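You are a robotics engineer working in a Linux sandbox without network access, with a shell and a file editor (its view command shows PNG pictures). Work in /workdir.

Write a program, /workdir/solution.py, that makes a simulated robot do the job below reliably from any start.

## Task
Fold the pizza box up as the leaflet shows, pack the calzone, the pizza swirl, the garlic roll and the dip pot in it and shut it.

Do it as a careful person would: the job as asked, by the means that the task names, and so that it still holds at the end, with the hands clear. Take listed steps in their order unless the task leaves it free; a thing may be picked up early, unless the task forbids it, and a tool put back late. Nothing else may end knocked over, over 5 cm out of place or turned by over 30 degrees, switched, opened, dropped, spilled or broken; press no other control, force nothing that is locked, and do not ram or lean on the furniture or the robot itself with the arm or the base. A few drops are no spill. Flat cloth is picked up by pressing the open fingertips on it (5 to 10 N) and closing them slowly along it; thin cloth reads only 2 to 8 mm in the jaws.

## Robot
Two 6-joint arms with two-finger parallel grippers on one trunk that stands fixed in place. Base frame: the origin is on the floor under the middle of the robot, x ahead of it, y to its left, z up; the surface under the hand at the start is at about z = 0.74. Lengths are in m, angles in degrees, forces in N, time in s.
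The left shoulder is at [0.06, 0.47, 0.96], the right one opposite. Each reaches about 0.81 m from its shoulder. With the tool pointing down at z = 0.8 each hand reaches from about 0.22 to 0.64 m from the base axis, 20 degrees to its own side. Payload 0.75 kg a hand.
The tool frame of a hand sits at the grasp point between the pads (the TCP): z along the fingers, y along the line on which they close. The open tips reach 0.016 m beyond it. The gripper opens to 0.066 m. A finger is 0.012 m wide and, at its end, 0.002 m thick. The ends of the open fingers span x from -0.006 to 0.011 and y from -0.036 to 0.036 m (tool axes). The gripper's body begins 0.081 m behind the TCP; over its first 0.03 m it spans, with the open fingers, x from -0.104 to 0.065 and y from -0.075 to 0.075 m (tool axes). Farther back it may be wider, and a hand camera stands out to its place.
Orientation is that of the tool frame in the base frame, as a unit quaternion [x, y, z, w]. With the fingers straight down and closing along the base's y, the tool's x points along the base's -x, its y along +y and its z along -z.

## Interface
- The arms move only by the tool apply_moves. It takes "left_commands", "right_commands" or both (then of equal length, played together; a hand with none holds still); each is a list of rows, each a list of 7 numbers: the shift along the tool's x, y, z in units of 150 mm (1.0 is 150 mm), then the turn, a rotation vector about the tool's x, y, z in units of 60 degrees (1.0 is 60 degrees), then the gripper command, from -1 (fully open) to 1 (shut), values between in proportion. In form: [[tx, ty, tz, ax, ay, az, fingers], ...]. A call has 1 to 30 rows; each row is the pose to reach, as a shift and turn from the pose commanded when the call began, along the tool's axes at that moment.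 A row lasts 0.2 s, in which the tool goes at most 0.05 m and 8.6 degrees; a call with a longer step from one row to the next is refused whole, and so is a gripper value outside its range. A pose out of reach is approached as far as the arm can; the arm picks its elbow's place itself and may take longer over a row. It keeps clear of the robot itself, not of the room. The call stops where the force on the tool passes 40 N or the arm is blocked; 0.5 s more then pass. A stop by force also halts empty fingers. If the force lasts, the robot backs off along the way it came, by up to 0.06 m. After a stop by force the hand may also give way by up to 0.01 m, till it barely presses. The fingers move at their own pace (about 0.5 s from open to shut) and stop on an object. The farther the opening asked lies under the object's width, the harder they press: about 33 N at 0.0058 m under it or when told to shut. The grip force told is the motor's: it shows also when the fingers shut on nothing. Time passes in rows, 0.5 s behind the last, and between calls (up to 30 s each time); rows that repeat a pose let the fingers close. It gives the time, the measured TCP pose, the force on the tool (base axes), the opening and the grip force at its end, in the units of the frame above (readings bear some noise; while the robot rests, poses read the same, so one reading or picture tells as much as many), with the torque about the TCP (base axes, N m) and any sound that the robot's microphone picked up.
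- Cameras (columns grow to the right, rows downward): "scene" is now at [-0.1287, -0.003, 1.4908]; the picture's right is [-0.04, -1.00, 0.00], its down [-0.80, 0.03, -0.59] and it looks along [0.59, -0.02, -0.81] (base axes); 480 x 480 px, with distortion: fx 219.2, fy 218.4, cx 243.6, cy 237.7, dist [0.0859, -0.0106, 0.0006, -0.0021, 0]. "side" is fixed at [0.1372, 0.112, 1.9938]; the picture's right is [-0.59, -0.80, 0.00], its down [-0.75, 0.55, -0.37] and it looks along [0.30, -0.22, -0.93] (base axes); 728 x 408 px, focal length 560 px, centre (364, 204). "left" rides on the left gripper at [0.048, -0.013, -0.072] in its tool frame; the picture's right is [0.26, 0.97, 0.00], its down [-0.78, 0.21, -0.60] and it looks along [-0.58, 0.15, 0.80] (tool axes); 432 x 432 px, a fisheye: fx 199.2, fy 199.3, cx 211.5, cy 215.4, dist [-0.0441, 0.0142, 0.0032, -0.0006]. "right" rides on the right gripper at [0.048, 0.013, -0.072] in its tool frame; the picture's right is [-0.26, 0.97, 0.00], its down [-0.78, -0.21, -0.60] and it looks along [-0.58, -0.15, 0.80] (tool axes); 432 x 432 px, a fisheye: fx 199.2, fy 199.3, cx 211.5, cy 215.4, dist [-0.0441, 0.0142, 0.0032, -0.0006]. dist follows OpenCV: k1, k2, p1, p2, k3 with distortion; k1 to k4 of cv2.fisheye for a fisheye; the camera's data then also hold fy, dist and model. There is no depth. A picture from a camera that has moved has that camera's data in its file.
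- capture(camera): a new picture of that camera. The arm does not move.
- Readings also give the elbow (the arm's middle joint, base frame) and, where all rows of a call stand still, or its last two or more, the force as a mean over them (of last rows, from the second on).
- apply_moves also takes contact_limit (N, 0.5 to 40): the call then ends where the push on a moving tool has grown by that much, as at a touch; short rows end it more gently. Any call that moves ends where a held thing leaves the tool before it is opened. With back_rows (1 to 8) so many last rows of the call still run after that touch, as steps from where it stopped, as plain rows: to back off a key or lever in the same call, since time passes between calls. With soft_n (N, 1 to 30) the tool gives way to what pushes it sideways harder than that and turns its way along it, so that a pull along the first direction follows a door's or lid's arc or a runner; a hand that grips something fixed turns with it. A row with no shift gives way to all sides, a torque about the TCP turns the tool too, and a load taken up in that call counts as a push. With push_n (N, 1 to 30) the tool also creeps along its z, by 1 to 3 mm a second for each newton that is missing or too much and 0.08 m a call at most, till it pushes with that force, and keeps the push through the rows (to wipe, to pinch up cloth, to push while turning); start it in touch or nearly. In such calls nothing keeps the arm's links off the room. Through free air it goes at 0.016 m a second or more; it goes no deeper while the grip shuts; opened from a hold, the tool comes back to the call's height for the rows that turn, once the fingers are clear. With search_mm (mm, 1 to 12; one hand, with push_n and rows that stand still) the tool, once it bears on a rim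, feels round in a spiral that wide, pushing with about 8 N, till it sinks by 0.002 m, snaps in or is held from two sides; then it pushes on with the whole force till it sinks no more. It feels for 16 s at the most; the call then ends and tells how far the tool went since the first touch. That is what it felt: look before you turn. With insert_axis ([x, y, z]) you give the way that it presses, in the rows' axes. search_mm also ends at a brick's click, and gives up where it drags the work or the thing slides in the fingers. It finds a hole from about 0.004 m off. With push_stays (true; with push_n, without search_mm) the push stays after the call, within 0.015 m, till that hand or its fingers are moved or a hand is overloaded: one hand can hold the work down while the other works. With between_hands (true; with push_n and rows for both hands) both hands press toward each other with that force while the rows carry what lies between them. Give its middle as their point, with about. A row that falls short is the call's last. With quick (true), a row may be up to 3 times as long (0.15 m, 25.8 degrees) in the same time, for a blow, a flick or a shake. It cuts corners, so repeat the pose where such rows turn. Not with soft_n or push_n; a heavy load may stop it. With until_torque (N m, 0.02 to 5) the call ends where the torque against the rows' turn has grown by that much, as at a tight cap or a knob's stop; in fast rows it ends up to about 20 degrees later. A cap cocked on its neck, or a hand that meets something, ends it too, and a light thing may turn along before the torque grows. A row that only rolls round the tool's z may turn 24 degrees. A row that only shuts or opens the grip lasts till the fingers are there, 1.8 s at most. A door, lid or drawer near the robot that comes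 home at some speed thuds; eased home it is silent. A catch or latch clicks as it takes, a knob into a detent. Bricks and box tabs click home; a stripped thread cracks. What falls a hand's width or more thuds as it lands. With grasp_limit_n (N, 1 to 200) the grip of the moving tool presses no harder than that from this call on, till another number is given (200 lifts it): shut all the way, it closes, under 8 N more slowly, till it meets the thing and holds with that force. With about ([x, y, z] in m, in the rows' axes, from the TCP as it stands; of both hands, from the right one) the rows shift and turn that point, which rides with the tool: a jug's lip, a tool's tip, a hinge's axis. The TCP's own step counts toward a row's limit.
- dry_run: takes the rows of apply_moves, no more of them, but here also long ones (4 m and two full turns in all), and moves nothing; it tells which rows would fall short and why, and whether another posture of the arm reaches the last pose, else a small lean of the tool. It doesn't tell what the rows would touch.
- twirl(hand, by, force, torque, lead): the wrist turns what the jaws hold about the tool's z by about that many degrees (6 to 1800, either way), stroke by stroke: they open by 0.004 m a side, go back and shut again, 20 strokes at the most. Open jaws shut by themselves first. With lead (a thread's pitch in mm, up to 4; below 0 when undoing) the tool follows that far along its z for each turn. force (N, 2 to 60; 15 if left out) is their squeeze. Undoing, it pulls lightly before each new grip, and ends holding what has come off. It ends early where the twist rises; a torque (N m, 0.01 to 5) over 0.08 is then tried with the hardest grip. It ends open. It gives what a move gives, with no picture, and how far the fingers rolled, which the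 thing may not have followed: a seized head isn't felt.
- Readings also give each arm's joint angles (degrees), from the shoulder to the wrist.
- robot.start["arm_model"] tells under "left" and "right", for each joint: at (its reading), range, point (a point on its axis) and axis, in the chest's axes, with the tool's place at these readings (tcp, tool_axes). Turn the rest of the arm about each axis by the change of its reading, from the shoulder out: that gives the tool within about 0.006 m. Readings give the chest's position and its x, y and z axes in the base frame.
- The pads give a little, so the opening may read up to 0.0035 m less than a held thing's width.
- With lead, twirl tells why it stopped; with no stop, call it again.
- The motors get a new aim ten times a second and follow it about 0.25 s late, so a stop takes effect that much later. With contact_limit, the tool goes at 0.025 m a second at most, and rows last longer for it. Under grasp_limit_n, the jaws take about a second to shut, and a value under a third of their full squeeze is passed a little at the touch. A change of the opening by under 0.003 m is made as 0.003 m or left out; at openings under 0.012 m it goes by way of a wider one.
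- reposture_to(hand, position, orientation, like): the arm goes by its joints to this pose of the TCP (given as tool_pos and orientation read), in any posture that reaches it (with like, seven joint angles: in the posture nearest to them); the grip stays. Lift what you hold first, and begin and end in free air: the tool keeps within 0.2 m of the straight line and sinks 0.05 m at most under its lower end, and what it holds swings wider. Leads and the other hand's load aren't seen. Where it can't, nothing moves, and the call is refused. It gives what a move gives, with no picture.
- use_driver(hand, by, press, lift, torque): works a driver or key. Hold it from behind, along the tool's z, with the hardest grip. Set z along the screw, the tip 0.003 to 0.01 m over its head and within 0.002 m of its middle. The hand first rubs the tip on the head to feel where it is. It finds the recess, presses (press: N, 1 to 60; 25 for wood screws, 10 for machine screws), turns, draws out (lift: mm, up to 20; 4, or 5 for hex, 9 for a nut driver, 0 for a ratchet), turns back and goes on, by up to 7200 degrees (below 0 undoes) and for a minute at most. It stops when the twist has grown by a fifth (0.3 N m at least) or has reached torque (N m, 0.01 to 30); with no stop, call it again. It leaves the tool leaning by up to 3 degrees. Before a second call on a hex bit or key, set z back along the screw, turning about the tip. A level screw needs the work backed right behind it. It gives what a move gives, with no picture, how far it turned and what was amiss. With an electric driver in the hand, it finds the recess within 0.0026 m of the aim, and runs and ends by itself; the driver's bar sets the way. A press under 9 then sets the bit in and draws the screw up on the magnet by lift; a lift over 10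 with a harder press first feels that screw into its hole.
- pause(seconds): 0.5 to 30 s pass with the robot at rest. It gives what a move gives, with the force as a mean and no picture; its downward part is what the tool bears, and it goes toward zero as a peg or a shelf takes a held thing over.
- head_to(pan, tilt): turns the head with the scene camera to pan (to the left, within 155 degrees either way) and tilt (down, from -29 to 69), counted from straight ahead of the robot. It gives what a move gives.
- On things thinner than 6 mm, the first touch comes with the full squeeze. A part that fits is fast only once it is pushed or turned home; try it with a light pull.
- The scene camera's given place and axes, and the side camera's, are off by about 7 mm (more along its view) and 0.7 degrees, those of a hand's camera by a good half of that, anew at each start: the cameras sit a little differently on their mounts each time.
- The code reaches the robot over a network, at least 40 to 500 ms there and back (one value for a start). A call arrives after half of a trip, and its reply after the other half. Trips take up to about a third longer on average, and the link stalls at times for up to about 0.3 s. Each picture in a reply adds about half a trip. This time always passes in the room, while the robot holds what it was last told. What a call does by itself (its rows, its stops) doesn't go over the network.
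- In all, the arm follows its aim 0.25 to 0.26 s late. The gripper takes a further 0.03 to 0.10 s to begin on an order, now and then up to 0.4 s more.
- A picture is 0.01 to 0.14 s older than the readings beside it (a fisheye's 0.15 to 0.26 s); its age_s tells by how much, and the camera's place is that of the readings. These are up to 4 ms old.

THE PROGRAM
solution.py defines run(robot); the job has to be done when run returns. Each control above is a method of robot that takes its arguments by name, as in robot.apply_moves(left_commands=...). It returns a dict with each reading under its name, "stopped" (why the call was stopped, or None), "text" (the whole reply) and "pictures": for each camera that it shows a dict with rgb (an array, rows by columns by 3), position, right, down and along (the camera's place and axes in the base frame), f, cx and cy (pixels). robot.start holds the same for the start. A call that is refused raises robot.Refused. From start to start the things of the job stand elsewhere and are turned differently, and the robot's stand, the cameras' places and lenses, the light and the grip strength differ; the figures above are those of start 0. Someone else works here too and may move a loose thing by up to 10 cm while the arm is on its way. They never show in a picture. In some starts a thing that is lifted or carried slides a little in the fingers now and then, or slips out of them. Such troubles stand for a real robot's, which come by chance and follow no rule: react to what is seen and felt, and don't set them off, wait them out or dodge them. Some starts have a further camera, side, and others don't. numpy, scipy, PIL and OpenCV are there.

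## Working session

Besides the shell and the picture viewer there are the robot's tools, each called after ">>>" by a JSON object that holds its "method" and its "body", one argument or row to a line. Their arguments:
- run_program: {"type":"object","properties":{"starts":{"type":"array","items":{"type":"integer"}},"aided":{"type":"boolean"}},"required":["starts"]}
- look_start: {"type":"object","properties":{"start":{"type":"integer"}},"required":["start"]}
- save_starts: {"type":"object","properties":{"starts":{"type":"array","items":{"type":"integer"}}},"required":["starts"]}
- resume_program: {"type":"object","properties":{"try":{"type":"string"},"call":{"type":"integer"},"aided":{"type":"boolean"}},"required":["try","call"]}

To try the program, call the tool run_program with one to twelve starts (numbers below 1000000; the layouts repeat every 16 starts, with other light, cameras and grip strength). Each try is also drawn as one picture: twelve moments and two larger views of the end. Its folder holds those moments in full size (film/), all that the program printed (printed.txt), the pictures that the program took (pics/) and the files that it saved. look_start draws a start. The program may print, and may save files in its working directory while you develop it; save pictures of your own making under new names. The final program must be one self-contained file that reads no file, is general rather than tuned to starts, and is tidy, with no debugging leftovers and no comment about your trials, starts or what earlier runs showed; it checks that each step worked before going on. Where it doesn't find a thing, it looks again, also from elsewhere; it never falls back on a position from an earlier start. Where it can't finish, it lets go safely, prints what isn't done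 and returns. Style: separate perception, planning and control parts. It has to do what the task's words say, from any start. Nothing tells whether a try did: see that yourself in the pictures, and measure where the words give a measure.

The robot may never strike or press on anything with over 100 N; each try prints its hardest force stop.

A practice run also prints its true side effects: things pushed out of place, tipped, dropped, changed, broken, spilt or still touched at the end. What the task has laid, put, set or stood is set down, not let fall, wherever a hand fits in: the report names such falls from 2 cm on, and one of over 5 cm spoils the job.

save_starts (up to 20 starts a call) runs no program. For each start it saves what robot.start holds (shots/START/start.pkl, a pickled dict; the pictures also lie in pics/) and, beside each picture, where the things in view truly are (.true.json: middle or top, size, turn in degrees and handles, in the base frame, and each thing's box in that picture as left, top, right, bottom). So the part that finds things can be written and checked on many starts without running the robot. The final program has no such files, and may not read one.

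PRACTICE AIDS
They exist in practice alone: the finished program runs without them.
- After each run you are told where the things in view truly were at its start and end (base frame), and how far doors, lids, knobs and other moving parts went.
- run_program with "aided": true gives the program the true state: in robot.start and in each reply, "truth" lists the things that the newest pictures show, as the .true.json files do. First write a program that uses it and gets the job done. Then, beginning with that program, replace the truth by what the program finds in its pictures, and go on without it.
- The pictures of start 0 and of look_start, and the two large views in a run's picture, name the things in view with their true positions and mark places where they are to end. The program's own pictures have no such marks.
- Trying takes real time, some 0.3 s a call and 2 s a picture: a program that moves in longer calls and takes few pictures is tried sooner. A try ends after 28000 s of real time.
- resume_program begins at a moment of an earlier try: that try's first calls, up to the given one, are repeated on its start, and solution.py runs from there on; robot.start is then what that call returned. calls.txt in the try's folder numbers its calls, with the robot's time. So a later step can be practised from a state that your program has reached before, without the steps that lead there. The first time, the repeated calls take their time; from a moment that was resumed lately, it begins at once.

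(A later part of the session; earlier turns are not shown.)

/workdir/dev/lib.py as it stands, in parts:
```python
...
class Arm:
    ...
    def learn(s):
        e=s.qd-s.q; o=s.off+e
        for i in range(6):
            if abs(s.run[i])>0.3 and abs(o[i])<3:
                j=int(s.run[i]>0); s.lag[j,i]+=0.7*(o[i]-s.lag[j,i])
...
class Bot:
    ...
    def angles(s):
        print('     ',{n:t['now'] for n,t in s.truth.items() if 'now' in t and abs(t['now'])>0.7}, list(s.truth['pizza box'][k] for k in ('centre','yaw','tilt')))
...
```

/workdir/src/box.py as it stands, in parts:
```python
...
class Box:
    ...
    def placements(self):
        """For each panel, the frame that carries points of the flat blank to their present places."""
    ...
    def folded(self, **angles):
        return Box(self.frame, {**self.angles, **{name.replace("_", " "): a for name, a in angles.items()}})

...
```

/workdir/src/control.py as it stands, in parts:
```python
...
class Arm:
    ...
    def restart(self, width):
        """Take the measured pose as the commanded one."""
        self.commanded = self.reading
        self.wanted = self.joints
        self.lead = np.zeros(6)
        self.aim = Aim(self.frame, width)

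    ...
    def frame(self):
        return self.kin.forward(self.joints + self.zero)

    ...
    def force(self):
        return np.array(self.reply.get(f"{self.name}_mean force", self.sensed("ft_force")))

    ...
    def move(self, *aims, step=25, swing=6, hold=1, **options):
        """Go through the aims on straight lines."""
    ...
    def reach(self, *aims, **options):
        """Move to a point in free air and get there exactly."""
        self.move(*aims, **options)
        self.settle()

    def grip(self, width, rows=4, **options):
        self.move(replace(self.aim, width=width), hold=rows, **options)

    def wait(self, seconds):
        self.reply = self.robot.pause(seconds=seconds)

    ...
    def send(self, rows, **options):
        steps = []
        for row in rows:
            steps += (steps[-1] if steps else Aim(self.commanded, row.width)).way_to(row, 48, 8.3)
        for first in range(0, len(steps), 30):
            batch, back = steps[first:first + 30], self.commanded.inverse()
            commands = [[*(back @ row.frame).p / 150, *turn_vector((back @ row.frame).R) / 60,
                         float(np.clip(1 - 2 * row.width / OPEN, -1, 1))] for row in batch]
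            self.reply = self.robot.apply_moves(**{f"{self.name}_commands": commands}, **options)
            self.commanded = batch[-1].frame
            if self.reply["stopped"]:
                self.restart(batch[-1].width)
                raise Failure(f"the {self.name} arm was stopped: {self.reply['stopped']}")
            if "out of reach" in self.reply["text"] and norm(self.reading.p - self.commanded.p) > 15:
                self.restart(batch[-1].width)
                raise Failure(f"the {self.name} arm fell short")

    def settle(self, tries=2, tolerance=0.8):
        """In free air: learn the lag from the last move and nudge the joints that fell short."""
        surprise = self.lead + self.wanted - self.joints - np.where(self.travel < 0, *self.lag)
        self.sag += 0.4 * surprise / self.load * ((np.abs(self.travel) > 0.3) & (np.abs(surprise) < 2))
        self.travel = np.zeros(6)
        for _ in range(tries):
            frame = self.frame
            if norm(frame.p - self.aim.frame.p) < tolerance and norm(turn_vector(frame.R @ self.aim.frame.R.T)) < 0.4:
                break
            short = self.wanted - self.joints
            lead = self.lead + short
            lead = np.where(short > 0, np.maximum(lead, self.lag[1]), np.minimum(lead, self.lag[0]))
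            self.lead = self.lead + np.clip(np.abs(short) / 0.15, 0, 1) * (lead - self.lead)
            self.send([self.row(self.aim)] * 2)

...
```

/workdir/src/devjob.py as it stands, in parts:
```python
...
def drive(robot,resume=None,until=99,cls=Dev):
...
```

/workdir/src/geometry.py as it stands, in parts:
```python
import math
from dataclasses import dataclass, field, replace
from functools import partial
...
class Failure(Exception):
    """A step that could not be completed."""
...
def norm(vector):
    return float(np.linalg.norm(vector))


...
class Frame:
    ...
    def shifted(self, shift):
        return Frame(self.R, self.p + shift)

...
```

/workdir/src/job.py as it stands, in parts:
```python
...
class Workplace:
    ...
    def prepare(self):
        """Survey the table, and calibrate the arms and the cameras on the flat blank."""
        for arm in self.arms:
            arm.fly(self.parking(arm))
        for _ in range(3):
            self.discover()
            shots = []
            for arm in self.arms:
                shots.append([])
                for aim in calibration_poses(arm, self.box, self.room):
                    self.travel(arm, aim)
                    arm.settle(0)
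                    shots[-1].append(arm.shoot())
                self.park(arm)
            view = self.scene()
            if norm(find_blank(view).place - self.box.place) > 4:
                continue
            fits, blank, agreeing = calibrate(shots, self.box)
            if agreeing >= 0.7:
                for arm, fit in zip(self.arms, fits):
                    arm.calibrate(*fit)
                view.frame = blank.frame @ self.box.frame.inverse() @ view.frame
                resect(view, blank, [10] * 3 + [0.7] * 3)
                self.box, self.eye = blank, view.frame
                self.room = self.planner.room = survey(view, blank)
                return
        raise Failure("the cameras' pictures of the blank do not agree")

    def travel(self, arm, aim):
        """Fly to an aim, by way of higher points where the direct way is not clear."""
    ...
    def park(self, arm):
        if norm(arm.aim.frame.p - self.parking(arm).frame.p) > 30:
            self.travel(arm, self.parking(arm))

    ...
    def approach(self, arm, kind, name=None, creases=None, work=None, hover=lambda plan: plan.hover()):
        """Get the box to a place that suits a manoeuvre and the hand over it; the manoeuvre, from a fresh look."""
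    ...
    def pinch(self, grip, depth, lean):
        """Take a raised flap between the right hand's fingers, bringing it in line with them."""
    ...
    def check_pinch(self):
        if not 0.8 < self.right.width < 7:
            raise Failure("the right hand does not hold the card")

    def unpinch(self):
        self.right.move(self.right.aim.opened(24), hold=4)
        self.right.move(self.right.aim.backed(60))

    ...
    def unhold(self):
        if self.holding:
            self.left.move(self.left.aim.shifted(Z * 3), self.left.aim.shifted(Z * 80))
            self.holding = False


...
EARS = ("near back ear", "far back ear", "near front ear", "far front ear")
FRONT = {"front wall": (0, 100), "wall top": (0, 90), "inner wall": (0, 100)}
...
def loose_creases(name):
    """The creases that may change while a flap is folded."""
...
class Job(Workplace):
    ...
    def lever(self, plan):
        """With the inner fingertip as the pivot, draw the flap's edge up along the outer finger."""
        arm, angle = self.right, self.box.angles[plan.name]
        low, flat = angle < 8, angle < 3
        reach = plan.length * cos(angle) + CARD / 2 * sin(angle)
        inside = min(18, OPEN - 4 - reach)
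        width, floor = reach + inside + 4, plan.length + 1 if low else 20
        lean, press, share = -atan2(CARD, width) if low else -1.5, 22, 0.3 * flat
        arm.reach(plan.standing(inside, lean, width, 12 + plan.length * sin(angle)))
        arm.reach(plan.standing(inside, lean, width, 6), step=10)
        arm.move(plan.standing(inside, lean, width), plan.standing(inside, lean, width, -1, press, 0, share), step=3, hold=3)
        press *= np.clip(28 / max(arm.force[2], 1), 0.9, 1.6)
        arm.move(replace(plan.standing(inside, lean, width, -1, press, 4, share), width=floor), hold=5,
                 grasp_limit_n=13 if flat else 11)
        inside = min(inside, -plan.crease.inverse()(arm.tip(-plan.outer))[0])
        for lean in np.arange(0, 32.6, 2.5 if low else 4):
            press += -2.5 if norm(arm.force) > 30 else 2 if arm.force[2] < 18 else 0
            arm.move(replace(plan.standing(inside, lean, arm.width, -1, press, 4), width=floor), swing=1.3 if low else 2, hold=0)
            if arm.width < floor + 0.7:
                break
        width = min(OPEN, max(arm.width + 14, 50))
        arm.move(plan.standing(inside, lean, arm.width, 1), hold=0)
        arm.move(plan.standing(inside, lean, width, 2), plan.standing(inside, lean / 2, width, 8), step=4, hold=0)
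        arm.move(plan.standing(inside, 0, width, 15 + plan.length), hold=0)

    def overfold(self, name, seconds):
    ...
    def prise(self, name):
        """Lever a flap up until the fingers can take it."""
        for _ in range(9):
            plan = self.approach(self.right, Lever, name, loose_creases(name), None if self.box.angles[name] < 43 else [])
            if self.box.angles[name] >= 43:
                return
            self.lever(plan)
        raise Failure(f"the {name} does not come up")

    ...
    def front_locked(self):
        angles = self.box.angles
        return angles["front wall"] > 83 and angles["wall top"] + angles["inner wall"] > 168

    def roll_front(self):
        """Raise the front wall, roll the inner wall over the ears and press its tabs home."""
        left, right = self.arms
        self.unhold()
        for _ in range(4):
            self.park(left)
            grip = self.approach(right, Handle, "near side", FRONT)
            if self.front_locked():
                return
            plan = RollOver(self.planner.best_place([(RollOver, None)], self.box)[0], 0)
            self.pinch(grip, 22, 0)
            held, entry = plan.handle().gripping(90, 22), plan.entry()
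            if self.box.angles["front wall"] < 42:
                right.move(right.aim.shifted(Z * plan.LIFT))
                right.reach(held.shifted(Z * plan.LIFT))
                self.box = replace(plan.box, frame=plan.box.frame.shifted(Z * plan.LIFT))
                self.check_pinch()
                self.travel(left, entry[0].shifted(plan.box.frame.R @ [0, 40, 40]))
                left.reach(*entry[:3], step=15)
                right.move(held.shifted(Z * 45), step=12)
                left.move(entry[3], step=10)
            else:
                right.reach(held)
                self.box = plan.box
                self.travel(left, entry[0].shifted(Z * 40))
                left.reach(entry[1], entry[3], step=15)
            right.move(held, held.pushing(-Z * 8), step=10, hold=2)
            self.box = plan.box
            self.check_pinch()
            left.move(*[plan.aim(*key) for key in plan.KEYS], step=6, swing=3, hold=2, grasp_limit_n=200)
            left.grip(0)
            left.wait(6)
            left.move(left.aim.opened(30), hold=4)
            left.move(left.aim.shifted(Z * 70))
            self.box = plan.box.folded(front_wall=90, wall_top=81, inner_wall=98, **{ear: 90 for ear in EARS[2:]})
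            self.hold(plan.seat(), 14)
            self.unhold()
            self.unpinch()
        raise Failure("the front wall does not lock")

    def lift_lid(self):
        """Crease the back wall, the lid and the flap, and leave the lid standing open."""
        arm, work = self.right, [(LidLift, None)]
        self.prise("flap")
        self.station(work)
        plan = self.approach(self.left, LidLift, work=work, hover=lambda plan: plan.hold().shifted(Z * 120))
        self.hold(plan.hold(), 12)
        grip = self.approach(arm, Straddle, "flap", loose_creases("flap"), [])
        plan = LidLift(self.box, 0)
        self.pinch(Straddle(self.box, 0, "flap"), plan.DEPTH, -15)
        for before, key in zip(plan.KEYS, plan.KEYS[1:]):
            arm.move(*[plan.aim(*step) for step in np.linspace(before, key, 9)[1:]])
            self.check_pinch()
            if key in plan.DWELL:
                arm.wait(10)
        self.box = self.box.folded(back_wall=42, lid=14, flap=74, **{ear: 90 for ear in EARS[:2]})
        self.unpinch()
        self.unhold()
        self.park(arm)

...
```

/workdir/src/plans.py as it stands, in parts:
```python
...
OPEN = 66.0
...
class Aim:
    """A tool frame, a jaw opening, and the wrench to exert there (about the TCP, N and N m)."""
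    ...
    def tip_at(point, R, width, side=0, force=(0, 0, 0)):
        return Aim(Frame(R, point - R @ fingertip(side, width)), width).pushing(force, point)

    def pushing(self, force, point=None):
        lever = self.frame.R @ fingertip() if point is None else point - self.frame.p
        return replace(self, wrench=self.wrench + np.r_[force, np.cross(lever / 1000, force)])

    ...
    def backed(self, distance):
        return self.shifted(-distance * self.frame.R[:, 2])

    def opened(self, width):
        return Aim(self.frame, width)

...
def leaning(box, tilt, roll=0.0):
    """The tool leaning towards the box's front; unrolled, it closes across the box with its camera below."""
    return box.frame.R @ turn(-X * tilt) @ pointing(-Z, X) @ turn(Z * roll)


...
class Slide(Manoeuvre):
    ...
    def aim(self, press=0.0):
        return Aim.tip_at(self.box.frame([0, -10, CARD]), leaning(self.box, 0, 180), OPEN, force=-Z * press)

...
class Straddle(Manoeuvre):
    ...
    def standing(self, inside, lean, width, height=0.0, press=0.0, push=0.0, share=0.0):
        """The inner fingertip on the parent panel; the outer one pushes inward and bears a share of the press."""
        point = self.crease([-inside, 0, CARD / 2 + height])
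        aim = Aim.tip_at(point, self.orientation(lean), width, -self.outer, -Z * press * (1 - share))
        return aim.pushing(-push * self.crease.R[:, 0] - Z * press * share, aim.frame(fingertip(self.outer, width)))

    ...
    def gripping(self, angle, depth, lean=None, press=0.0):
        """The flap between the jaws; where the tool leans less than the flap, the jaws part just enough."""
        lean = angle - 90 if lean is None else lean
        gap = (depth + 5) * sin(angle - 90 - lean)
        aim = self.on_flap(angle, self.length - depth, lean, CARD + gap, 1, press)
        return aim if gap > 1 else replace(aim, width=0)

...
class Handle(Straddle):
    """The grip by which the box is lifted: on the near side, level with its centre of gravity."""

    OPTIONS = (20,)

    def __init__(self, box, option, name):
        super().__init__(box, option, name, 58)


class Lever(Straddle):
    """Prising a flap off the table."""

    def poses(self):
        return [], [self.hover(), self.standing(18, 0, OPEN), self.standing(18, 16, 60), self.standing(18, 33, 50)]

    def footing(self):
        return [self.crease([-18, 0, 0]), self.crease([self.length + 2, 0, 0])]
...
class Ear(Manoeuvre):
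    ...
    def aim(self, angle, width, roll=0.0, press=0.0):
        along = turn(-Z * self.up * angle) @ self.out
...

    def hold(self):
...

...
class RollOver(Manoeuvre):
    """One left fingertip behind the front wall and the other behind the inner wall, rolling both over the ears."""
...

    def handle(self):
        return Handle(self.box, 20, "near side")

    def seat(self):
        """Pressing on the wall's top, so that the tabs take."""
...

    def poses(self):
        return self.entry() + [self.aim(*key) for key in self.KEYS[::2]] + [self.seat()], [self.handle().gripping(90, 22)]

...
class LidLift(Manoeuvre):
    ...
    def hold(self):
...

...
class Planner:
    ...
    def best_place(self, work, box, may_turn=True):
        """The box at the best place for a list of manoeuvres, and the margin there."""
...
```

```bash
cd /workdir; cat dev/log.py; cat dev/lagdata.py; for s in 0 9 10; do echo == $s; cat runs/052_start$s/printed.txt | cut -c1-220; done
```

```text
import sys,pickle; sys.path.insert(0,'/workdir/src')
from harness import *
run,a,b=sys.argv[1],int(sys.argv[2]),int(sys.argv[3]); keys=sys.argv[4].split(',') if len(sys.argv)>4 else None
log=pickle.load(open(f'/workdir/runs/{run}/log.pkl','rb')); T={}; last={}; C={}
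def rd(r,h): return Frame(Rotation.from_quat(r[h+'_orientation']).as_matrix(),1000*np.array(r[h+'_tool_pos']))
for c,n,k,r in log:
    for t in r.get('truth') or []: T[SHORT.get(t['name'].replace('pizza box ',''),t['name'])]=t
    for h in('left','right'):
        if h not in C: C[h]=rd(r,h)
        if h+'_commands' in k: w=np.array(k[h+'_commands'][-1]); C[h]=rd(r,h) if r.get('stopped') else C[h]@Frame(turn(60*w[3:6]),150*w[:3])
    if not a<=c<=b or n=='capture':continue
    h='left' if 'left_commands' in k else 'right' if 'right_commands' in k else None
    s=''
    if h:
        p=1000*np.array(r[h+'_tool_pos']); s='%s%d %d,%d,%d F%s w%.0f/%.0f'%(h[0],len(k[h+'_commands']),p[0],p[1],p[2]-740,','.join('%.0f'%v for v in r.get(h+'_mean force',r[h+'_ft_force'])),1000*r[h+'_grip_width'],r[h+'_finger_force'])
        s+=' c%d,%d,%d'%tuple(np.round(C[h].p-p))
    else: s=n+str(k.get('seconds',''))
    cur={q:round(t['now']) for q,t in T.items() if 'now' in t and (not keys or q in keys)}; t=T['pizza box']; cur['box']='%d,%d,%d,y%d,t%d'%(*[round(1000*v) for v in t['centre']],(t['yaw']+360)%360-180,t['tilt'])
    print(c,s,*['%s=%s'%(q,v) for q,v in cur.items() if last.get(q,0)!=v],'STOP' if r.get('stopped') else ''); last=cur
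import sys,pickle; sys.path.insert(0,'/workdir/src')
from harness import *
from control import *
def rd(r,h): return Frame(Rotation.from_quat(r[h+'_orientation']).as_matrix(),1000*np.array(r[h+'_tool_pos']))
def data(run):
    log=pickle.load(open(f'/workdir/runs/{run}/log.pkl','rb')); st=pickle.load(open(f'/workdir/shots/{int(run.split("start")[1])%16}/start.pkl','rb'))
    out={}
    for h in('left','right'):
        kin=Kinematics(st['arm_model'][h],Frame(p=1000*np.array(st['chest position']))); C=None; rows=[]
        for c,n,k,r in log:
            if h+'_tool_pos' not in r: continue
            q=kin.inverse(rd(r,h),np.array(r[h+'_joint angles'])[Kinematics.JOINTS])[0]
            if C is None: C=rd(r,h); qc=q; qa=q
            if h+'_commands' in k:
                run_=np.zeros(6); q0=qc
                for w in np.array(k[h+'_commands']):
                    qn=kin.inverse(C@Frame(turn(60*w[3:6]),150*w[:3]),qc)[0]; d=qn-qc; run_=np.where(d*run_<-1e-6,0,run_)+d; qc=qn
                C=C@Frame(turn(60*w[3:6]),150*w[:3])
                if r.get('stopped'): C=rd(r,h); qc=q
                else: rows.append((c,rd(r,h).p[2]-740,r[h+'_finger_force'],q,qc-q,run_,np.array(r[h+'_ft_force']),len(k[h+'_commands'])))
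        out[h]=(kin,rows)
    return out
def torques(kin,q):
    t,p,a=kin.chain(q); g=-Z
    def tq(pt,n): v=np.einsum('ij,ij->i',np.cross((pt-p)/1000,g),a); v[n:]=0; return v
    return np.array([tq((p[1]+p[2])/2,2),tq((p[2]+p[4])/2,4),tq(t([0,0,-100]),6),tq(t([-100,0,-100]),6)-tq(t([0,0,-100]),6)])
if __name__=='__main__':
  np.set_printoptions(precision=2)
  for run in sys.argv[1:]:
    for h,(kin,rows) in data(run).items():
        rows=[r for r in rows if r[1]>95 and r[2]<3]
        print(run,h,len(rows))
        for j in range(6):
            R=[r for r in rows if abs(r[5][j])>1.5]
            if len(R)<8: continue
            T=np.array([torques(kin,r[3])[:,j] for r in R]); s=np.array([np.sign(r[5][j]) for r in R]); e=np.array([r[4][j] for r in R])
            G=T[:,:3]@[0.8,0.7,0.9]; A=np.c_[np.ones(len(R)),G,T[:,3],s,s*np.abs(G)]
            x=np.linalg.solve(A.T@A+1e-4*np.eye(5),A.T@e); print('   j%d n%d const %.2f G %.1f cam %.1f fric %.2f +%.1f|G|  (G %.2f..%.2f) rms %.2f raw %.2f'%(j+1,len(R),*x,G.min(),G.max(),np.std(e-A@x),np.std(e)))
== 0
67 t140 survey the table  |  box 423 -202 741 yaw 10 tilt 0
FAIL fold up the far side 168 the right hand does not hold the card ['fold_up:292', 'overfold:266', 'pinch:191']
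168 t318 state  | fS=43 box 342 -200 741 yaw 5 tilt 0
216 t439 fold up the far side  | nFE=1 FW=1 fS=88 fBE=-13 fFE=-13 box 385 -217 742 yaw 3 tilt 0
STOP 255 stopped in row 1 (right hand): the force on the tool passed its limit at 40 N (the readings are from after the
FAIL fold up the near side 255 the right arm was stopped: stopped in row 1 (right hand): the force on the tool passed its limit at 40 N (the readings are from after the stop); the c ['fold_up:289', 'prise:282', 'lever:25
255 t504 state  | nS=17 box 466 -216 741 yaw 5 tilt 0
320 t657 fold up the near side  | nS=90 nBE=-29 nFE=-29 box 468 -235 742 yaw 6 tilt 0
360 t750 turn in the near back ear  | nS=91 nBE=84 box 415 -287 742 yaw 26 tilt 0
380 t802 turn in the far back ear  | fS=89 fBE=85 box 415 -287 742 yaw 26 tilt 0
399 t851 turn in the near front ear  | nS=90 nFE=83 box 413 -287 742 yaw 25 tilt 0
440 t944 turn in the far front ear  | fFE=83 box 398 -293 742 yaw 5 tilt 0
FAIL lock the front wall 569 the front wall does not lock ['roll_front:378']
569 t1249 state  | nFE=87 FW=47 WT=53 fS=90 IW=30 fFE=87 box 359 -125 741 yaw 2 tilt 0
FAIL lock the front wall 744 the front wall does not lock ['roll_front:378']
744 t1636 state  | nS=92 nFE=88 FW=42 fS=89 fFE=94 box 360 -120 742 yaw 3 tilt 0
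wall 912
== 9
67 t122 survey the table  |  box 403 -210 741 yaw -8 tilt 0
STOP 118 stopped in row 2 (right hand): the force on the tool passed its limit at 40 N (the readings are from after the
FAIL fold up the far side 118 the right arm was stopped: stopped in row 2 (right hand): the force on the tool passed its limit at 40 N (the readings are from after the stop); the c ['fold_up:289', 'prise:282', 'lever:256
118 t194 state  | fS=16 box 392 -193 741 yaw -16 tilt 0
STOP 161 stopped in row 2 (right hand): the held thing left the tool; the commanded pose is now the measured one
FAIL fold up the far side 161 the right arm was stopped: stopped in row 2 (right hand): the held thing left the tool; the commanded pose is now the measured one ['fold_up:289', 'prise:282', 'lever:256']
161 t259 state  | fS=89 box 371 -177 743 yaw -20 tilt 1
wall 135
== 10
68 t116 survey the table  |  box 366 -258 741 yaw 4 tilt 0
FAIL fold up the far side 144 the right arm cannot reach [ 441. -340.  776.] ['fold_up:289', 'prise:282', 'lever:257']
144 t223 state  | fS=22 box 327 -348 741 yaw 3 tilt 0
STOP 214 stopped in row 9 (right hand): the held thing left the tool; the commanded pose is now the measured one
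FAIL fold up the far side 214 the right arm was stopped: stopped in row 9 (right hand): the held thing left the tool; the commanded pose is now the measured one ['fold_up:292', 'overfold:270', 'move:130']
214 t322 state  | fS=28 box 249 -350 741 yaw -3 tilt 0
wall 164
```

```bash
cd /workdir; python dev/log.py 052_start0 441 500 FW,WT,IW,nS; sed -n 1,200p src_v1/steps.py | head -220
```

```text
441 l6 309,-104,95 F-0,2,-6 w0/25 c-5,-11,38 nS=90 box=398,-293,742,y5,t0 
442 l21 330,487,299 F7,0,3 w66/0 c-3,2,0 
443 r21 301,-357,122 F6,2,-1 w66/0 c0,-3,2 
444 pause0.5 
446 r3 317,-371,80 F-6,1,1 w23/0 c3,-2,0 
447 r2 316,-373,79 F7,-0,-4 w23/0 c-2,-1,2 
448 r2 313,-373,79 F7,1,-4 w23/0 c-1,-2,2 
449 r5 315,-359,45 F1,-1,5 w23/0 c-4,0,-3 
450 r2 313,-360,43 F3,-1,-7 w23/0 c-1,-1,2 
451 r2 312,-360,44 F-2,1,-6 w23/0 c4,-2,3 
452 r10 314,-359,45 F-7,-1,4 w2/33 c1,-2,-1 box=400,-293,741,y5,t0 
453 r5 312,-361,138 F1,0,-7 w2/33 c5,-1,5 nS=65 box=388,-296,796,y5,t25 
454 r9 270,-182,138 F-5,-6,0 w2/33 c1,5,2 nS=64 box=354,-126,794,y0,t25 
455 r2 268,-179,140 F-5,-4,-1 w2/33 c3,3,2 nS=65 box=352,-123,796,y0,t25 
456 l13 310,179,136 F2,0,5 w0/26 c-6,-3,3 box=352,-122,797,y-1,t25 
457 l10 315,84,75 F-4,10,4 w0/26 c-7,-14,13 FW=-1 box=355,-126,796,y-2,t25 
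458 l2 311,82,75 F1,8,-4 w0/26 c-15,-22,22 FW=1 box=353,-127,794,y-1,t26 
459 l2 311,80,77 F6,8,-5 w0/26 c-23,-27,26 nS=66 FW=3 WT=1 IW=1 box=353,-129,793,y0,t26 
460 r6 268,-185,87 F-1,-4,4 w2/33 c0,5,0 nS=87 FW=15 WT=11 IW=10 box=356,-125,774,y3,t4 
461 l4 317,66,74 F-3,13,3 w0/25 c-15,-20,14 nS=81 WT=13 IW=12 box=358,-131,762,y0,t10 
462 r8 272,-181,46 F-3,-4,14 w2/33 c-6,-4,-8 nS=91 FW=32 WT=10 IW=9 box=362,-122,743,y1,t1 
463 l30 312,-33,54 F-6,11,6 w43/1 c-13,-9,9 FW=91 WT=92 IW=11 
464 l14 312,-30,41 F7,-13,6 w17/33 c-7,-3,8 nS=90 FW=89 WT=95 IW=65 box=362,-122,742,y1,t0 
465 l5 312,-30,41 F6,-12,5 w17/33 c-7,-3,8 WT=94 IW=66 box=363,-122,742,y1,t0 
466 pause6 WT=92 IW=69 
467 l5 312,-29,40 F-1,1,4 w30/0 c-7,-4,9 FW=88 WT=89 IW=61 
468 l4 305,-21,91 F-1,0,-5 w30/0 c-1,-10,31 nS=92 FW=51 WT=54 IW=39 box=361,-119,745,y2,t3 
469 l4 332,-18,146 F7,-12,-2 w0/23 c-4,-4,24 
470 l4 331,-19,75 F2,-4,5 w0/23 c-3,-2,8 FW=47 WT=64 IW=44 
471 l2 332,-17,73 F0,-3,6 w0/24 c-3,-1,8 FW=45 WT=66 IW=45 box=361,-119,744,y2,t2 
472 l2 333,-15,72 F1,-2,5 w0/23 c-2,-2,8 nS=91 FW=44 box=361,-119,743,y2,t1 
473 l6 334,-10,60 F-1,-0,13 w0/23 c-8,5,-7 nS=90 FW=32 WT=76 IW=50 box=361,-119,741,y1,t0 
474 l6 333,-13,142 F-1,1,-6 w0/23 c-1,-8,30 nS=92 FW=44 WT=53 IW=39 box=361,-119,745,y1,t2 
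475 r5 270,-180,42 F-1,-1,0 w24/0 c-2,0,0 box=361,-119,742,y2,t0 
476 r4 269,-200,101 F5,5,-4 w24/0 c0,-1,3 
477 l14 328,484,298 F7,-0,2 w66/0 c-3,2,1 
478 r2 253,-180,120 F0,-1,-6 w66/0 c2,5,6 
479 pause0.5 
481 r3 273,-192,79 F0,2,5 w23/0 c-2,-2,-2 
482 r2 271,-194,78 F4,4,-4 w23/0 c0,-1,3 
483 r2 272,-194,80 F5,4,-5 w23/0 c0,-1,3 
484 r5 273,-180,45 F-4,-5,4 w23/0 c-1,4,-1 
485 r2 270,-181,44 F-2,-4,2 w23/0 c-2,2,-1 
486 r2 274,-180,45 F3,2,-4 w23/0 c-1,0,2 
487 r10 272,-180,45 F-5,-4,3 w2/33 c1,0,-1 nS=90 box=361,-118,742,y2,t0 
488 r2 272,-181,45 F3,4,-3 w2/33 c-2,-2,2 box=361,-119,742,y2,t0 
489 r2 271,-183,44 F5,7,-4 w2/33 c-2,-2,2 box=360,-121,741,y2,t0 
490 l14 296,134,135 F1,-1,4 w0/26 c-6,-3,4 
491 l10 299,53,75 F-5,6,4 w0/26 c-3,-8,12 box=360,-121,742,y2,t0 
492 l2 298,52,78 F3,-5,-7 w0/26 c-2,-5,19 
493 l2 296,53,77 F3,-3,-7 w0/26 c-1,-5,19 box=360,-122,742,y2,t0 
494 r4 271,-184,44 F2,3,1 w2/33 c-4,-4,-2 box=359,-122,742,y3,t0 
495 l30 301,-42,69 F-6,10,18 w42/0 c-5,2,-6 FW=73 WT=82 IW=28 box=359,-123,741,y2,t0 
496 l14 301,-42,66 F0,-7,24 w10/1 c0,10,-17 nS=92 FW=87 WT=86 IW=14 box=359,-124,741,y2,t0 
497 l5 302,-40,65 F-1,-3,24 w0/23 c-1,8,-17 FW=91 WT=82 box=359,-125,741,y2,t0 
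498 pause6 IW=15 box=359,-126,741,y2,t0 
499 l5 302,-43,66 F-2,-3,23 w30/0 c-1,11,-17 nS=91 FW=76 WT=88 IW=20 
500 l4 302,-22,91 F-1,0,-6 w30/0 c-1,-9,31 nS=90 FW=54 WT=54 IW=35 box=359,-126,742,y2,t0 
from skills import *
from aided import *
def over(spy,arm,name,outer,goal,place,waits,depth=14):
    spy.capture(camera='side'); b=truebox(spy); a=b.angles[name]
    for slant in (0,10,-10,20,-20):
        s=Straddle(arm,Box(place,b.angles).crease(name),PANELS[name].length,outer,slant); e=arm.ease(s.gripping(80,depth),s.gripping(goal,depth,50))
        if e>13: break
    print('slant',slant,e); s.crease=b.crease(name)
    arm.fly(s.on_flap(a,30,-8,30,-1).shifted(Z*70)); s.pinch(a,depth,-8)
    s.crease=Box(place,b.angles).crease(name)
    for wait,press in waits:
        arm.move(s.gripping(85,depth))
        way=[s.gripping(a,depth,min(a-90,50),press*((a-85)/(goal-85))**2) for a in np.linspace(90,goal,12)]
        arm.move(*way); spy.show('over',arm)
        while wait>0: arm.reply=spy.pause(seconds=min(wait,10)); wait-=10; spy.show('held',arm)
        arm.move(*way[::-1])
        arm.move(replace(arm.aim,width=24),hold=5)
    arm.move(arm.aim.shifted(Z*50)); spy.show('left',arm)
def ear(spy,arm,name,goal,wait):
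    b=truebox(spy); g=EarGrip(b,name); a0=b.angles[name]
    for roll in (0,180,15,195,30,210):
        q0=arm.posture(g.aim(a0,0,roll).frame); r=roll%180
        if q0 is not None and abs(q0[5])<172 and arm.solve([g.aim(a,0,roll-r) for a in np.arange(a0+r,goal+5,6)],q0): break
    else: raise Failure('ear')
    flip=roll-r
    arm.fly(g.aim(a0,24,roll,70)); arm.reach(g.aim(a0,24,roll,24)); arm.reach(g.aim(a0,24,roll),step=12)
    arm.move(*[g.aim(a0+r*s,24-16*s,roll-r*s) for s in (.25,.5,.75,1)],g.aim(a0+r,0,flip),hold=4,grasp_limit_n=200)
    arm.move(*[g.aim(a,0,flip,0,2) for a in np.linspace(a0+r,goal,28)[1:]],swing=8); spy.show('at %d'%goal,arm)
    if wait: arm.reply=spy.pause(seconds=wait)
    arm.move(*[g.aim(a,0,flip) for a in np.linspace(goal,84,12)[1:]],swing=8)
    arm.move(g.aim(84,16,flip),hold=2); arm.move(g.aim(84,16,flip,70)); spy.show('left',arm)
def levers(spy,arm,name,outer,goal=44):
    for k in range(7):
        spy.capture(camera='side'); b=truebox(spy); ang=b.angles[name]
        if ang>goal: return
        for slant in (0,10,-10,20,-20):
            s=Straddle(arm,b.crease(name),PANELS[name].length,outer,slant); e=arm.ease(s.standing(18,0,60),s.standing(18,33,50))
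            if e>13: break
        print('slant',slant,e)
        if k==0: arm.fly(s.standing(18,0,60,80))
        s.lever(ang); spy.show('lever '+name)
    raise Failure('lever')
def anchor(spy,L,b,u=-30,tilt=35,press=16):
    hold_down(L,b.frame([u,93,51.5]),leaning(b,tilt,-90),press); spy.show('anchor',L)
def carry(spy,R,name,outer,place):
    spy.capture(camera='side'); b=truebox(spy); a=b.angles[name]
    s=Straddle(R,b.crease(name),PANELS[name].length,outer)
    R.fly(s.on_flap(a,20,0,30,-1).shifted(Z*70)); s.pinch(a,20,0)
    s.crease=Box(place,b.angles).crease(name); R.reach(s.gripping(90,20))
    R.move(replace(R.aim,width=24),hold=4); R.move(R.aim.shifted(Z*60))
def on_lid(b,th,la,s,tilt,flap=None,gap=0,u=0):
    c=b.folded(back_wall=th,lid=la,flap=flap or 0).placements()
    p=c['flap' if flap else 'lid']([u,-144-s,-gap])
    return Aim.tip_at(p,b.frame.R@turn(X*tilt)@DOWN,0)
def raise_lid(spy,L,R):
    spy.capture(camera='side'); b=truebox(spy); place=b.frame; a=b.angles['flap']; s=Straddle(R,b.crease('flap'),39,-1); depth=18
    def grip(th,la,f):
        s.crease=Box(place,b.angles).folded(back_wall=th,lid=la).crease('flap'); return s.gripping(f,depth)
    def way(*keys): return [grip(*(np.array(p)+(np.array(q)-p)*t)) for p,q in zip(keys,keys[1:]) for t in np.arange(1,9)/8]
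    def look(tag):
        spy.capture(camera='side'); spy.capture(camera='scene'); spy.show(tag,R)
    keys=[(0,0,70),(30,8,50),(60,8,25),(91,8,5),(91,38,-15),(88,22,0),(60,16,45),(35,5,129),(46,15,76)]
    print('ease',R.ease(*way(*keys))); s.crease=b.crease('flap')
    R.fly(s.on_flap(a,20,-15,30,-1).shifted(Z*70)); s.pinch(a,depth,-15); look('placed')
    if R.sensed('finger_force')<15: R.move(replace(R.aim,width=14),hold=3); R.move(replace(R.aim,width=0),hold=5); look('again')
    hold_down(L,truebox(spy).frame([-30,20,3]),leaning(b,38,-90),12); spy.show('anchor',L)
    for p,q in zip(keys,keys[1:]):
        R.move(*way(p,q)); look(str(q))
        if q[2] in(-15,129): R.reply=spy.pause(seconds=10)
    R.move(replace(R.aim,width=24),hold=4); R.move(R.aim.shifted(-R.aim.frame.R[:,2]*50)); lift_off(L,100); look('raised')
    assert now(spy,'lid')>3
def shut(spy,L,R,tilt=38):
    spy.capture(camera='side'); b=truebox(spy); a=b.angles['flap']; th0,la0=b.angles['back wall'],b.angles['lid']
    def look(tag,arm):
        r=spy.capture(camera='side'); spy.show(tag+' hinge v %d'%truebox(spy).frame.inverse()(1000*np.array(spy.truth['lid']['pivot']))[1],arm)
    anchor(spy,L,b,-35,tilt,12); back=-b.frame.R[:,1]
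    way=[on_lid(b,th,la0,140,np.interp(th,[40,90],[60,50]),u=40) for th in np.linspace(th0,90,9)]
    R.fly(way[0].shifted(back*70+Z*60)); R.reach(way[0].shifted(back*40)); R.move(*way[:4]); look('third',R); R.move(*way[4:]); look('up',R)
    push=lambda la: on_lid(b,90,la,140+la/8,np.interp(la,[20,60],[50,40]),u=40)
    R.move(*[push(la) for la in (22,30,38)]); look('38',R); R.move(*[push(la) for la in (45,52)]); look('52',R)
    horn=lambda v,z: Aim.tip_at(b.frame([-35,v,z]),leaning(b,tilt,-90),0)
    L.move(horn(93,57)); L.move(horn(82,55),horn(76,45)); L.reach(horn(81,46)); look('hooked',L)
    checkpoint(spy,(L,R),'c')
    for la in (60,66,69,72,75,78,81,83):
        R.move(push(la),step=5); look(str(la),L)
    checkpoint(spy,(L,R),'d')
    L.move(L.aim.shifted(-L.aim.frame.R[:,2]*20),L.aim.shifted(-L.aim.frame.R[:,2]*60),step=5); look('out',L)
    R.move(push(90),replace(push(90),wrench=np.r_[0,0,-5,0,0,0]),step=5,hold=3); look('home',R)
    lift_off(R,80); look('off',R)
    for k in range(3): L.reply=spy.pause(seconds=10); look('wait',L)
    print(spy.truth['lid']['now'],spy.truth['back wall']['now'])
```

```bash
cd /workdir; python - <<'E'
import re
def sub(f,a,b,n=1):
    s=open(f).read(); assert s.count(a)>=1,(f,a); open(f,'w').write(s.replace(a,b) if n==0 else s.replace(a,b,n))
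sub('src/plans.py','''    OPTIONS = (20,)

    def __init__(self, box, option, name):
        super().__init__(box, option, name, 58)
''','''    OPTIONS = (20,)
    DEPTH, DROOP = 22.0, 24.0

    def __init__(self, box, option, name):
        super().__init__(box, option, name, 58)

    def carrying(self, lift):
        """The crease opens under the box's weight; the hand leans out by as much, so that the box stays level."""
        return self.gripping(90 - self.DROOP * min(1, lift / 40), self.DEPTH).shifted(Z * lift)

    def poses(self):
        return [], [self.carrying(lift) for lift in (0, 20, 40, RollOver.LIFT)]
''')
sub('src/plans.py','''[self.seat()], [self.handle().gripping(90, 22)]''','''[self.seat()], self.handle().poses()[1]''')
sub('src/control.py','''        self.move(*aims, **options)
        self.settle()
''','''        self.move(*aims, **options)
        self.learn()
        self.settle()
''')
sub('src/control.py','''    def settle(self, tries=2, tolerance=0.8):
        """In free air: learn the lag from the last move and nudge the joints that fell short."""
        surprise''','''    def learn(self):
        """Learn the joints' sag from a move through free air."""
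        surprise''')
sub('src/control.py','''        self.travel = np.zeros(6)
        for _ in range(tries):
''','''        self.travel = np.zeros(6)

    def settle(self, tries=2, tolerance=0.8):
        """Nudge the joints that fell short."""
        for _ in range(tries):
''')
sub('src/control.py','''                self.restart(batch[-1].width)
                raise Failure(f"the {self.name} arm was stopped: {self.reply['stopped']}")''','''                self.restart(batch[-1].width)
                raise Failure(f"the {self.name} arm was {self.reply['stopped']}")''')
sub('src/job.py','arm.settle(0)','arm.learn()',0)
sub('src/job.py','''        for lean in np.arange(0, 32.6, 2.5 if low else 4):
            press += -2.5 if norm(arm.force) > 30 else 2 if arm.force[2] < 18 else 0
            arm.move(replace(plan.standing(inside, lean, arm.width, -1, press, 4), width=floor), swing=1.3 if low else 2, hold=0)
            if arm.width < floor + 0.7:
                break
        width = min(OPEN, max(arm.width + 14, 50))
        arm.move(plan.standing(inside, lean, arm.width, 1), hold=0)
        arm.move(plan.standing(inside, lean, width, 2), plan.standing(inside, lean / 2, width, 8), step=4, hold=0)
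        arm.move(plan.standing(inside, 0, width, 15 + plan.length), hold=0)
''','''        with suppress(Failure):
            for lean in np.arange(0, 32.6, 2.5 if low else 4):
                press += -2.5 if norm(arm.force) > 30 else 2 if arm.force[2] < 18 else 0
                arm.move(replace(plan.standing(inside, lean, arm.width, -1, press, 4), width=floor), swing=1.3 if low else 2, hold=0)
                if arm.width < floor + 0.7:
                    press = min(press, 16)
                    if low:
                        break
            arm.wait(3)
        lean, width = max(lean - 2, 0), min(OPEN, max(arm.width + 14, 50))
        with suppress(Failure):
            arm.move(plan.standing(inside, lean, arm.width, 1), hold=0)
        with suppress(Failure):
            arm.move(plan.standing(inside, lean, width, 2), plan.standing(inside, lean / 2, width, 8), step=4, hold=0)
        arm.move(plan.standing(inside, 0, width, 15 + plan.length), hold=0)
''')
sub('src/job.py','''        for _ in range(9):
            plan = self.approach(self.right, Lever, name, loose_creases(name), None if self.box.angles[name] < 43 else [])
            if self.box.angles[name] >= 43:
                return''','''        for enough in [52] * 7 + [44] * 4:
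            plan = self.approach(self.right, Lever, name, loose_creases(name), None if self.box.angles[name] < enough else [])
            if self.box.angles[name] >= enough:
                return''')
sub('src/job.py','''            self.pinch(grip, 22, 0)
            held, entry = plan.handle().gripping(90, 22), plan.entry()
            if self.box.angles["front wall"] < 42:
                right.move(right.aim.shifted(Z * plan.LIFT))
                right.reach(held.shifted(Z * plan.LIFT))
''','''            self.pinch(grip, grip.DEPTH, 0)
            handle, entry = plan.handle(), plan.entry()
            held = handle.carrying(0)
            if self.box.angles["front wall"] < 42:
                right.move(grip.carrying(40), grip.carrying(plan.LIFT), step=15)
                right.reach(handle.carrying(plan.LIFT), step=15)
''')
sub('src/job.py','''                right.move(held.shifted(Z * 45), step=12)
''','''                right.move(handle.carrying(40), step=12)
''')
sub('src/job.py','''            left.move(*[plan.aim(*key) for key in plan.KEYS], step=6, swing=3, hold=2, grasp_limit_n=200)
            left.grip(0)
''','''            for key in plan.KEYS:
                left.move(plan.aim(*key), step=6, swing=3, grasp_limit_n=200)
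                left.settle(1, 2.5)
            left.grip(0)
''')
sub('src/geometry.py','from dataclasses','from contextlib import suppress\nfrom dataclasses')
E
cat > solution.py <<'E'
import sys; sys.path.insert(0,'/workdir/src')
from devjob import *
def run(robot): drive(robot,resume='052_start0/ck_7.pkl')
E
cat /tmp/mock.py | head -50; python /tmp/mock.py 0 2>&1 | tail -20
```

```text
import sys,pickle,os; sys.path.insert(0,'/workdir/src')
from devjob import *
os.chdir('/tmp')
class Fake:
    class Refused(Exception): pass
    def __init__(s,st):
        s.start=st; s.state={k:v for k,v in st.items() if k not in('pictures','truth')}; s.t=0; s.calls=0; s.clock=0; s.held={'left':None,'right':None}
        chest=Frame(p=1000*np.array(st['chest position'])); s.kin={h:Kinematics(st['arm_model'][h],chest) for h in('left','right')}
    def apply_moves(s,**kw):
        s.calls+=1
        for h in('left','right'):
            rows=kw.get(h+'_commands')
            if not rows: continue
            assert len(rows)<=30
            f=Frame(Rotation.from_quat(s.state[h+'_orientation']).as_matrix(),1000*np.array(s.state[h+'_tool_pos'])); J=np.array(s.state[h+'_joint angles']); q=J[Kinematics.JOINTS]
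            for r in rows:
                g=f@Frame(turn(60*np.array(r[3:6])),150*np.array(r[:3])); q,ok=s.kin[h].inverse(g,q)
                if not ok: print('  mock: row out of reach',h,g.p.round())
            s.clock+=0.2*len(rows)+0.7
            J[Kinematics.JOINTS]=q; w=(1-r[6])*33
            s.state={**s.state,h+'_orientation':Rotation.from_matrix(g.R).as_quat(),h+'_tool_pos':g.p/1000,h+'_joint angles':J,h+'_grip_width':max(w,3 if h=='right' else 0)/1000,h+'_finger_force':30,h+'_ft_force':[0,0,22]}
        return {**s.state,'stopped':None,'text':''}
    def pause(s,seconds): s.clock+=seconds; return {**s.state,'stopped':None,'text':''}
class Mock(Job):
    def prepare(s):
        s.room,s.box=s.given; s.planner=Planner(s.room,[a.shoulder for a in s.arms])
        for a in s.arms: a.fly(s.parking(a))
        for a in s.arms:
            for aim in calibration_poses(a,s.box,s.room): s.travel(a,aim)
            s.park(a)
    def look(s,arm,creases=None): s.robot.clock+=1; s.looks+=1
    def lever(s,plan):
        super().lever(plan); s.box=s.box.folded(**{plan.name:s.box.angles[plan.name]+16})
        if plan.name.endswith('side'): s.box=s.box.folded(**{plan.name.replace('side',e):-30 for e in('front ear','back ear')})
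    def check_food(s,f): pass
    def locate(s,food,guess=None): return s.room.board_frame@Frame(turn(Z*(-90)),[-120+80*list(Packing.SLOTS).index(food),0,0])
    def station(s,work):
        if s.better_place(work) is not None: s.moves+=work[0][0].__name__[:2]+' '
        super().station(work)
R=pickle.load(open('/tmp/rooms.pkl','rb'))
R[5][0].leaflet=Line(np.array([630,-260.]),turn(Z*6)[:2,0]); R[10][0].leaflet=Line(np.array([520,-300.]),turn(Z*5)[:2,0])
for n in (list(map(int,sys.argv[1:])) or range(16)):
    st=pickle.load(open(f'/workdir/shots/{n}/start.pkl','rb')); f=Fake(st); j=Mock(f); j.given=R[n]; j.looks=0; j.moves=''; t0=time.time()
    for label,step in j.steps():
        try: step()
        except Failure as e: print(n,'FAIL',label,e,j.box.place.round(),[x.name+':%d'%x.lineno for x in traceback.extract_tb(e.__traceback__)][1:4]); break
    print(n,'calls',f.calls,'sim %.0f'%f.clock,'looks',j.looks,'moves',j.moves,'cpu %.0f'%(time.time()-t0))
0 calls 874 sim 1668 looks 59 moves Le Ea Ea Ha Ha Le Li Pa Cl  cpu 11
```

```bash
cd /workdir; cat > /tmp/ed.py <<'E'
def sub(f,a,b,n=1):
    f='/workdir/src/'+f; s=open(f).read(); assert s.count(a)>=1,(f,a); open(f,'w').write(s.replace(a,b) if n==0 else s.replace(a,b,n))
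def between(f,a,b,new):
    f='/workdir/src/'+f; s=open(f).read(); i=s.index(a); j=s.index(b,i) if b else len(s); open(f,'w').write(s[:i]+new+s[j:])
E
python - <<'E'
import sys; sys.path.insert(0,'/tmp')
from ed import *
sub('plans.py','''    def handle(self):
        return Handle(''','''    def behind(self, wall):
        """The open hand round a front that is curled already, its outer fingertip behind the front wall."""
        R = leaning(self.box, 42, -90)
        point = self.box.folded(front_wall=wall).placements()["front wall"]([self.ACROSS, 134, 0])
        return Aim.tip_at(point, R, OPEN, int(np.sign(R[:, 1] @ self.box.frame.R[:, 1])))

    def handle(self):
        return Handle(''')
between('job.py','    def roll_front(self):','    def lift_lid(self):','''    def raise_front(self, grip, plan):
        """Carry the box to its place and set it down with its front on the left hand's fingers."""
        left, right = self.arms
        handle, entry = plan.handle(), plan.entry()
        right.move(grip.carrying(40), grip.carrying(plan.LIFT), step=15)
        right.reach(handle.carrying(plan.LIFT), step=15)
        self.box = replace(plan.box, frame=plan.box.frame.shifted(Z * plan.LIFT))
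        self.check_pinch()
        self.travel(left, entry[0].shifted(plan.box.frame.R @ [0, 40, 40]))
        left.reach(*entry[:3], step=15)
        right.move(handle.carrying(40), step=12)
        left.move(entry[3], step=10)
        right.move(handle.carrying(0), handle.carrying(0).pushing(-Z * 8), step=10, hold=2)
        self.box = plan.box

    def regrip_front(self, plan):
        """Slide the box to its place and push the curled front upright."""
        left, right = self.arms
        right.reach(plan.handle().carrying(0))
        right.move(right.aim.pushing(-Z * 8))
        self.box, wall = plan.box, plan.box.angles["front wall"]
        self.travel(left, plan.behind(wall - 10).backed(70))
        left.reach(plan.behind(wall - 10).backed(20))
        left.move(*[plan.behind(angle) for angle in np.linspace(wall - 10, 90, 8)], step=8)

    def roll_front(self):
        """Raise the front wall, roll the inner wall over the ears and press its tabs home."""
        left, right = self.arms
        self.unhold()
        for _ in range(5):
            self.park(left)
            grip = self.approach(right, Handle, "near side", FRONT)
            if self.front_locked():
                return
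            plan = RollOver(self.planner.best_place([(RollOver, None)], self.box)[0], 0)
            keys, curl = plan.KEYS, self.box.angles["wall top"] + self.box.angles["inner wall"]
            self.pinch(grip, grip.DEPTH, 0)
            if curl > 35 and self.box.angles["front wall"] > 25:
                self.regrip_front(plan)
                keys = [key for key in keys if key[1] >= np.clip(curl - 15, 70, 140)]
            else:
                self.raise_front(grip, plan)
            self.check_pinch()
            for key in keys:
                left.move(plan.aim(*key), step=6, swing=3, grasp_limit_n=200)
                left.settle(1, 2.5)
            left.grip(0)
            left.wait(6)
            left.move(left.aim.opened(30), hold=4)
            left.move(left.aim.shifted(Z * 70))
            self.box = plan.box.folded(front_wall=90, wall_top=81, inner_wall=98, **{ear: 90 for ear in EARS[2:]})
            self.hold(plan.seat(), 14)
            self.unhold()
            self.unpinch()
        raise Failure("the front wall does not lock")

''')
E
python /tmp/mock.py 0 2>&1 | tail -20
```

```text
0 calls 874 sim 1668 looks 59 moves Le Ea Ea Ha Ha Le Li Pa Cl  cpu 10
```

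>>> {"method": "resume_program", "body": {
  "try": "052_start0",
  "call": 440,
  "aided": true
}}

```text
start 0: the program ran to its end; ended at 1150 s after 103 calls; force stops 2, the hardest at 40 N; side effects: pizza box roll is still touched; pizza box right side is still touched; picture: runs/053_start0/film.png
truly, at the start (base frame, m): pizza box middle [0.423, -0.202, 0.741], turned -170.0 degrees; calzone middle [0.406, 0.088, 0.762], turned -84.0 degrees; pizza box inside top [0.424, -0.204, 0.743], turned -170.0 degrees; pizza swirl middle [0.486, 0.088, 0.76], turned -50.0 degrees; garlic roll middle [0.566, 0.088, 0.762], turned -90.0 degrees; dip pot middle [0.644, 0.089, 0.762], turned -80.0 degrees; pizza box right side middle [0.309, -0.221, 0.741], turned to 0.0 degrees (shut 90.0, open 0.0); pizza box right back ear middle [0.33, -0.34, 0.741], turned to 0.0 degrees (shut 90.0, open 0.0); pizza box right front ear middle [0.289, -0.101, 0.741], turned to -0.0 degrees (shut 90.0, open 0.0); pizza box back wall middle [0.444, -0.321, 0.741], turned to -0.0 degrees (shut 90.0, open 0.0); pizza box front wall middle [0.403, -0.083, 0.741], turned to -0.0 degrees (shut 90.0, open 0.0); pizza box wall top middle [0.399, -0.056, 0.741], turned to -0.0 degrees (shut 90.0, open 0.0); pizza box left side middle [0.538, -0.183, 0.741], turned to 0.0 degrees (shut 90.0, open 0.0); pizza box inner wall middle [0.394, -0.03, 0.741], turned to 0.0 degrees (shut 90.0, open 0.0); pizza box left back ear middle [0.557, -0.302, 0.741], turned to 0.0 degrees (shut 90.0, open 0.0); pizza box left front ear middle [0.517, -0.062, 0.741], turned to -0.0 degrees (shut 90.0, open 0.0)
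truly, at the end (base frame, m): pizza box middle [0.386, -0.114, 0.741], turned 179.0 degrees; calzone middle [0.406, 0.088, 0.762], turned -84.0 degrees; pizza box inside top [0.386, -0.116, 0.743], turned 179.0 degrees; pizza swirl middle [0.486, 0.088, 0.76], turned -50.0 degrees; garlic roll middle [0.566, 0.088, 0.762], turned -90.0 degrees; dip pot middle [0.644, 0.089, 0.762], turned -80.0 degrees; pizza box right front ear middle [0.326, -0.023, 0.766], turned to 96.9 degrees (shut 90.0, open 0.0); pizza box right back ear middle [0.319, -0.209, 0.765], turned to 83.9 degrees (shut 90.0, open 0.0); pizza box inner wall middle [0.388, -0.049, 0.787], turned to 16.2 degrees (shut 90.0, open 0.0); pizza box wall top middle [0.388, -0.022, 0.79], turned to 81.2 degrees (shut 90.0, open 0.0); pizza box right side middle [0.295, -0.112, 0.766], turned to 89.9 degrees (shut 90.0, open 0.0); pizza box front wall middle [0.388, -0.018, 0.766], turned to 90.7 degrees (shut 90.0, open 0.0); pizza box back wall middle [0.384, -0.235, 0.742], turned to 0.1 degrees (shut 90.0, open 0.0); pizza box left front ear middle [0.451, -0.025, 0.766], turned to 95.4 degrees (shut 90.0, open 0.0); pizza box left back ear middle [0.449, -0.211, 0.766], turned to 84.7 degrees (shut 90.0, open 0.0); pizza box left side middle [0.478, -0.116, 0.766], turned to 89.1 degrees (shut 90.0, open 0.0)
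truly, parts that move: pizza box right side turns from 90 (shut) to 0 (open) degrees: 0 at the start, 0 to 154.9 on the way, 89.9 at the end; pizza box right back ear turns from 90 (shut) to 0 (open) degrees: 0 at the start, -54.9 to 160 on the way, 83.9 at the end; pizza box right front ear turns from 90 (shut) to 0 (open) degrees: -0 at the start, -54.4 to 161.7 on the way, 96.9 at the end; pizza box back wall turns from 90 (shut) to 0 (open) degrees: -0 at the start, -2.5 to 1.4 on the way, 0.1 at the end; pizza box front wall turns from 90 (shut) to 0 (open) degrees: -0 at the start, -0.7 to 90.8 on the way, 90.7 at the end; pizza box wall top turns from 90 (shut) to 0 (open) degrees: -0 at the start, -0.1 to 98.4 on the way, 81.2 at the end; pizza box left side turns from 90 (shut) to 0 (open) degrees: 0 at the start, 0 to 147.9 on the way, 89.1 at the end; pizza box inner wall turns from 90 (shut) to 0 (open) degrees: 0 at the start, 0 to 48.7 on the way, 16.2 at the end
STOP 496 stopped in row 3 (left hand): the held thing left the tool; the commanded pose is now the measured one
FAIL lock the front wall 496 the left arm was stopped in row 3 (left hand): the held thing left the tool; the commanded pose is now the measured one ['roll_front:390', 'move:130', 'play:153']
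496 t1054 state  | nS=90 nBE=84 nFE=91 FW=90 WT=98 fS=91 IW=49 fBE=85 fFE=92 LID=-1 box 390 -112 741 yaw -1 tilt 0
STOP 543 stopped in row 2 (left hand): the force on the tool passed its limit at 40 N (the readings are from after the 
FAIL lock the front wall 543 the left arm was stopped in row 2 (left hand): the force on the tool passed its limit at 40 N (the readings are from after the stop); the commanded po ['roll_front:391', 'settle:192', 'send:171']
543 t1150 state  | nFE=108 FW=91 WT=82 fS=89 IW=16 fFE=95 box 386 -114 741 yaw -1 tilt 0
wall 112
```

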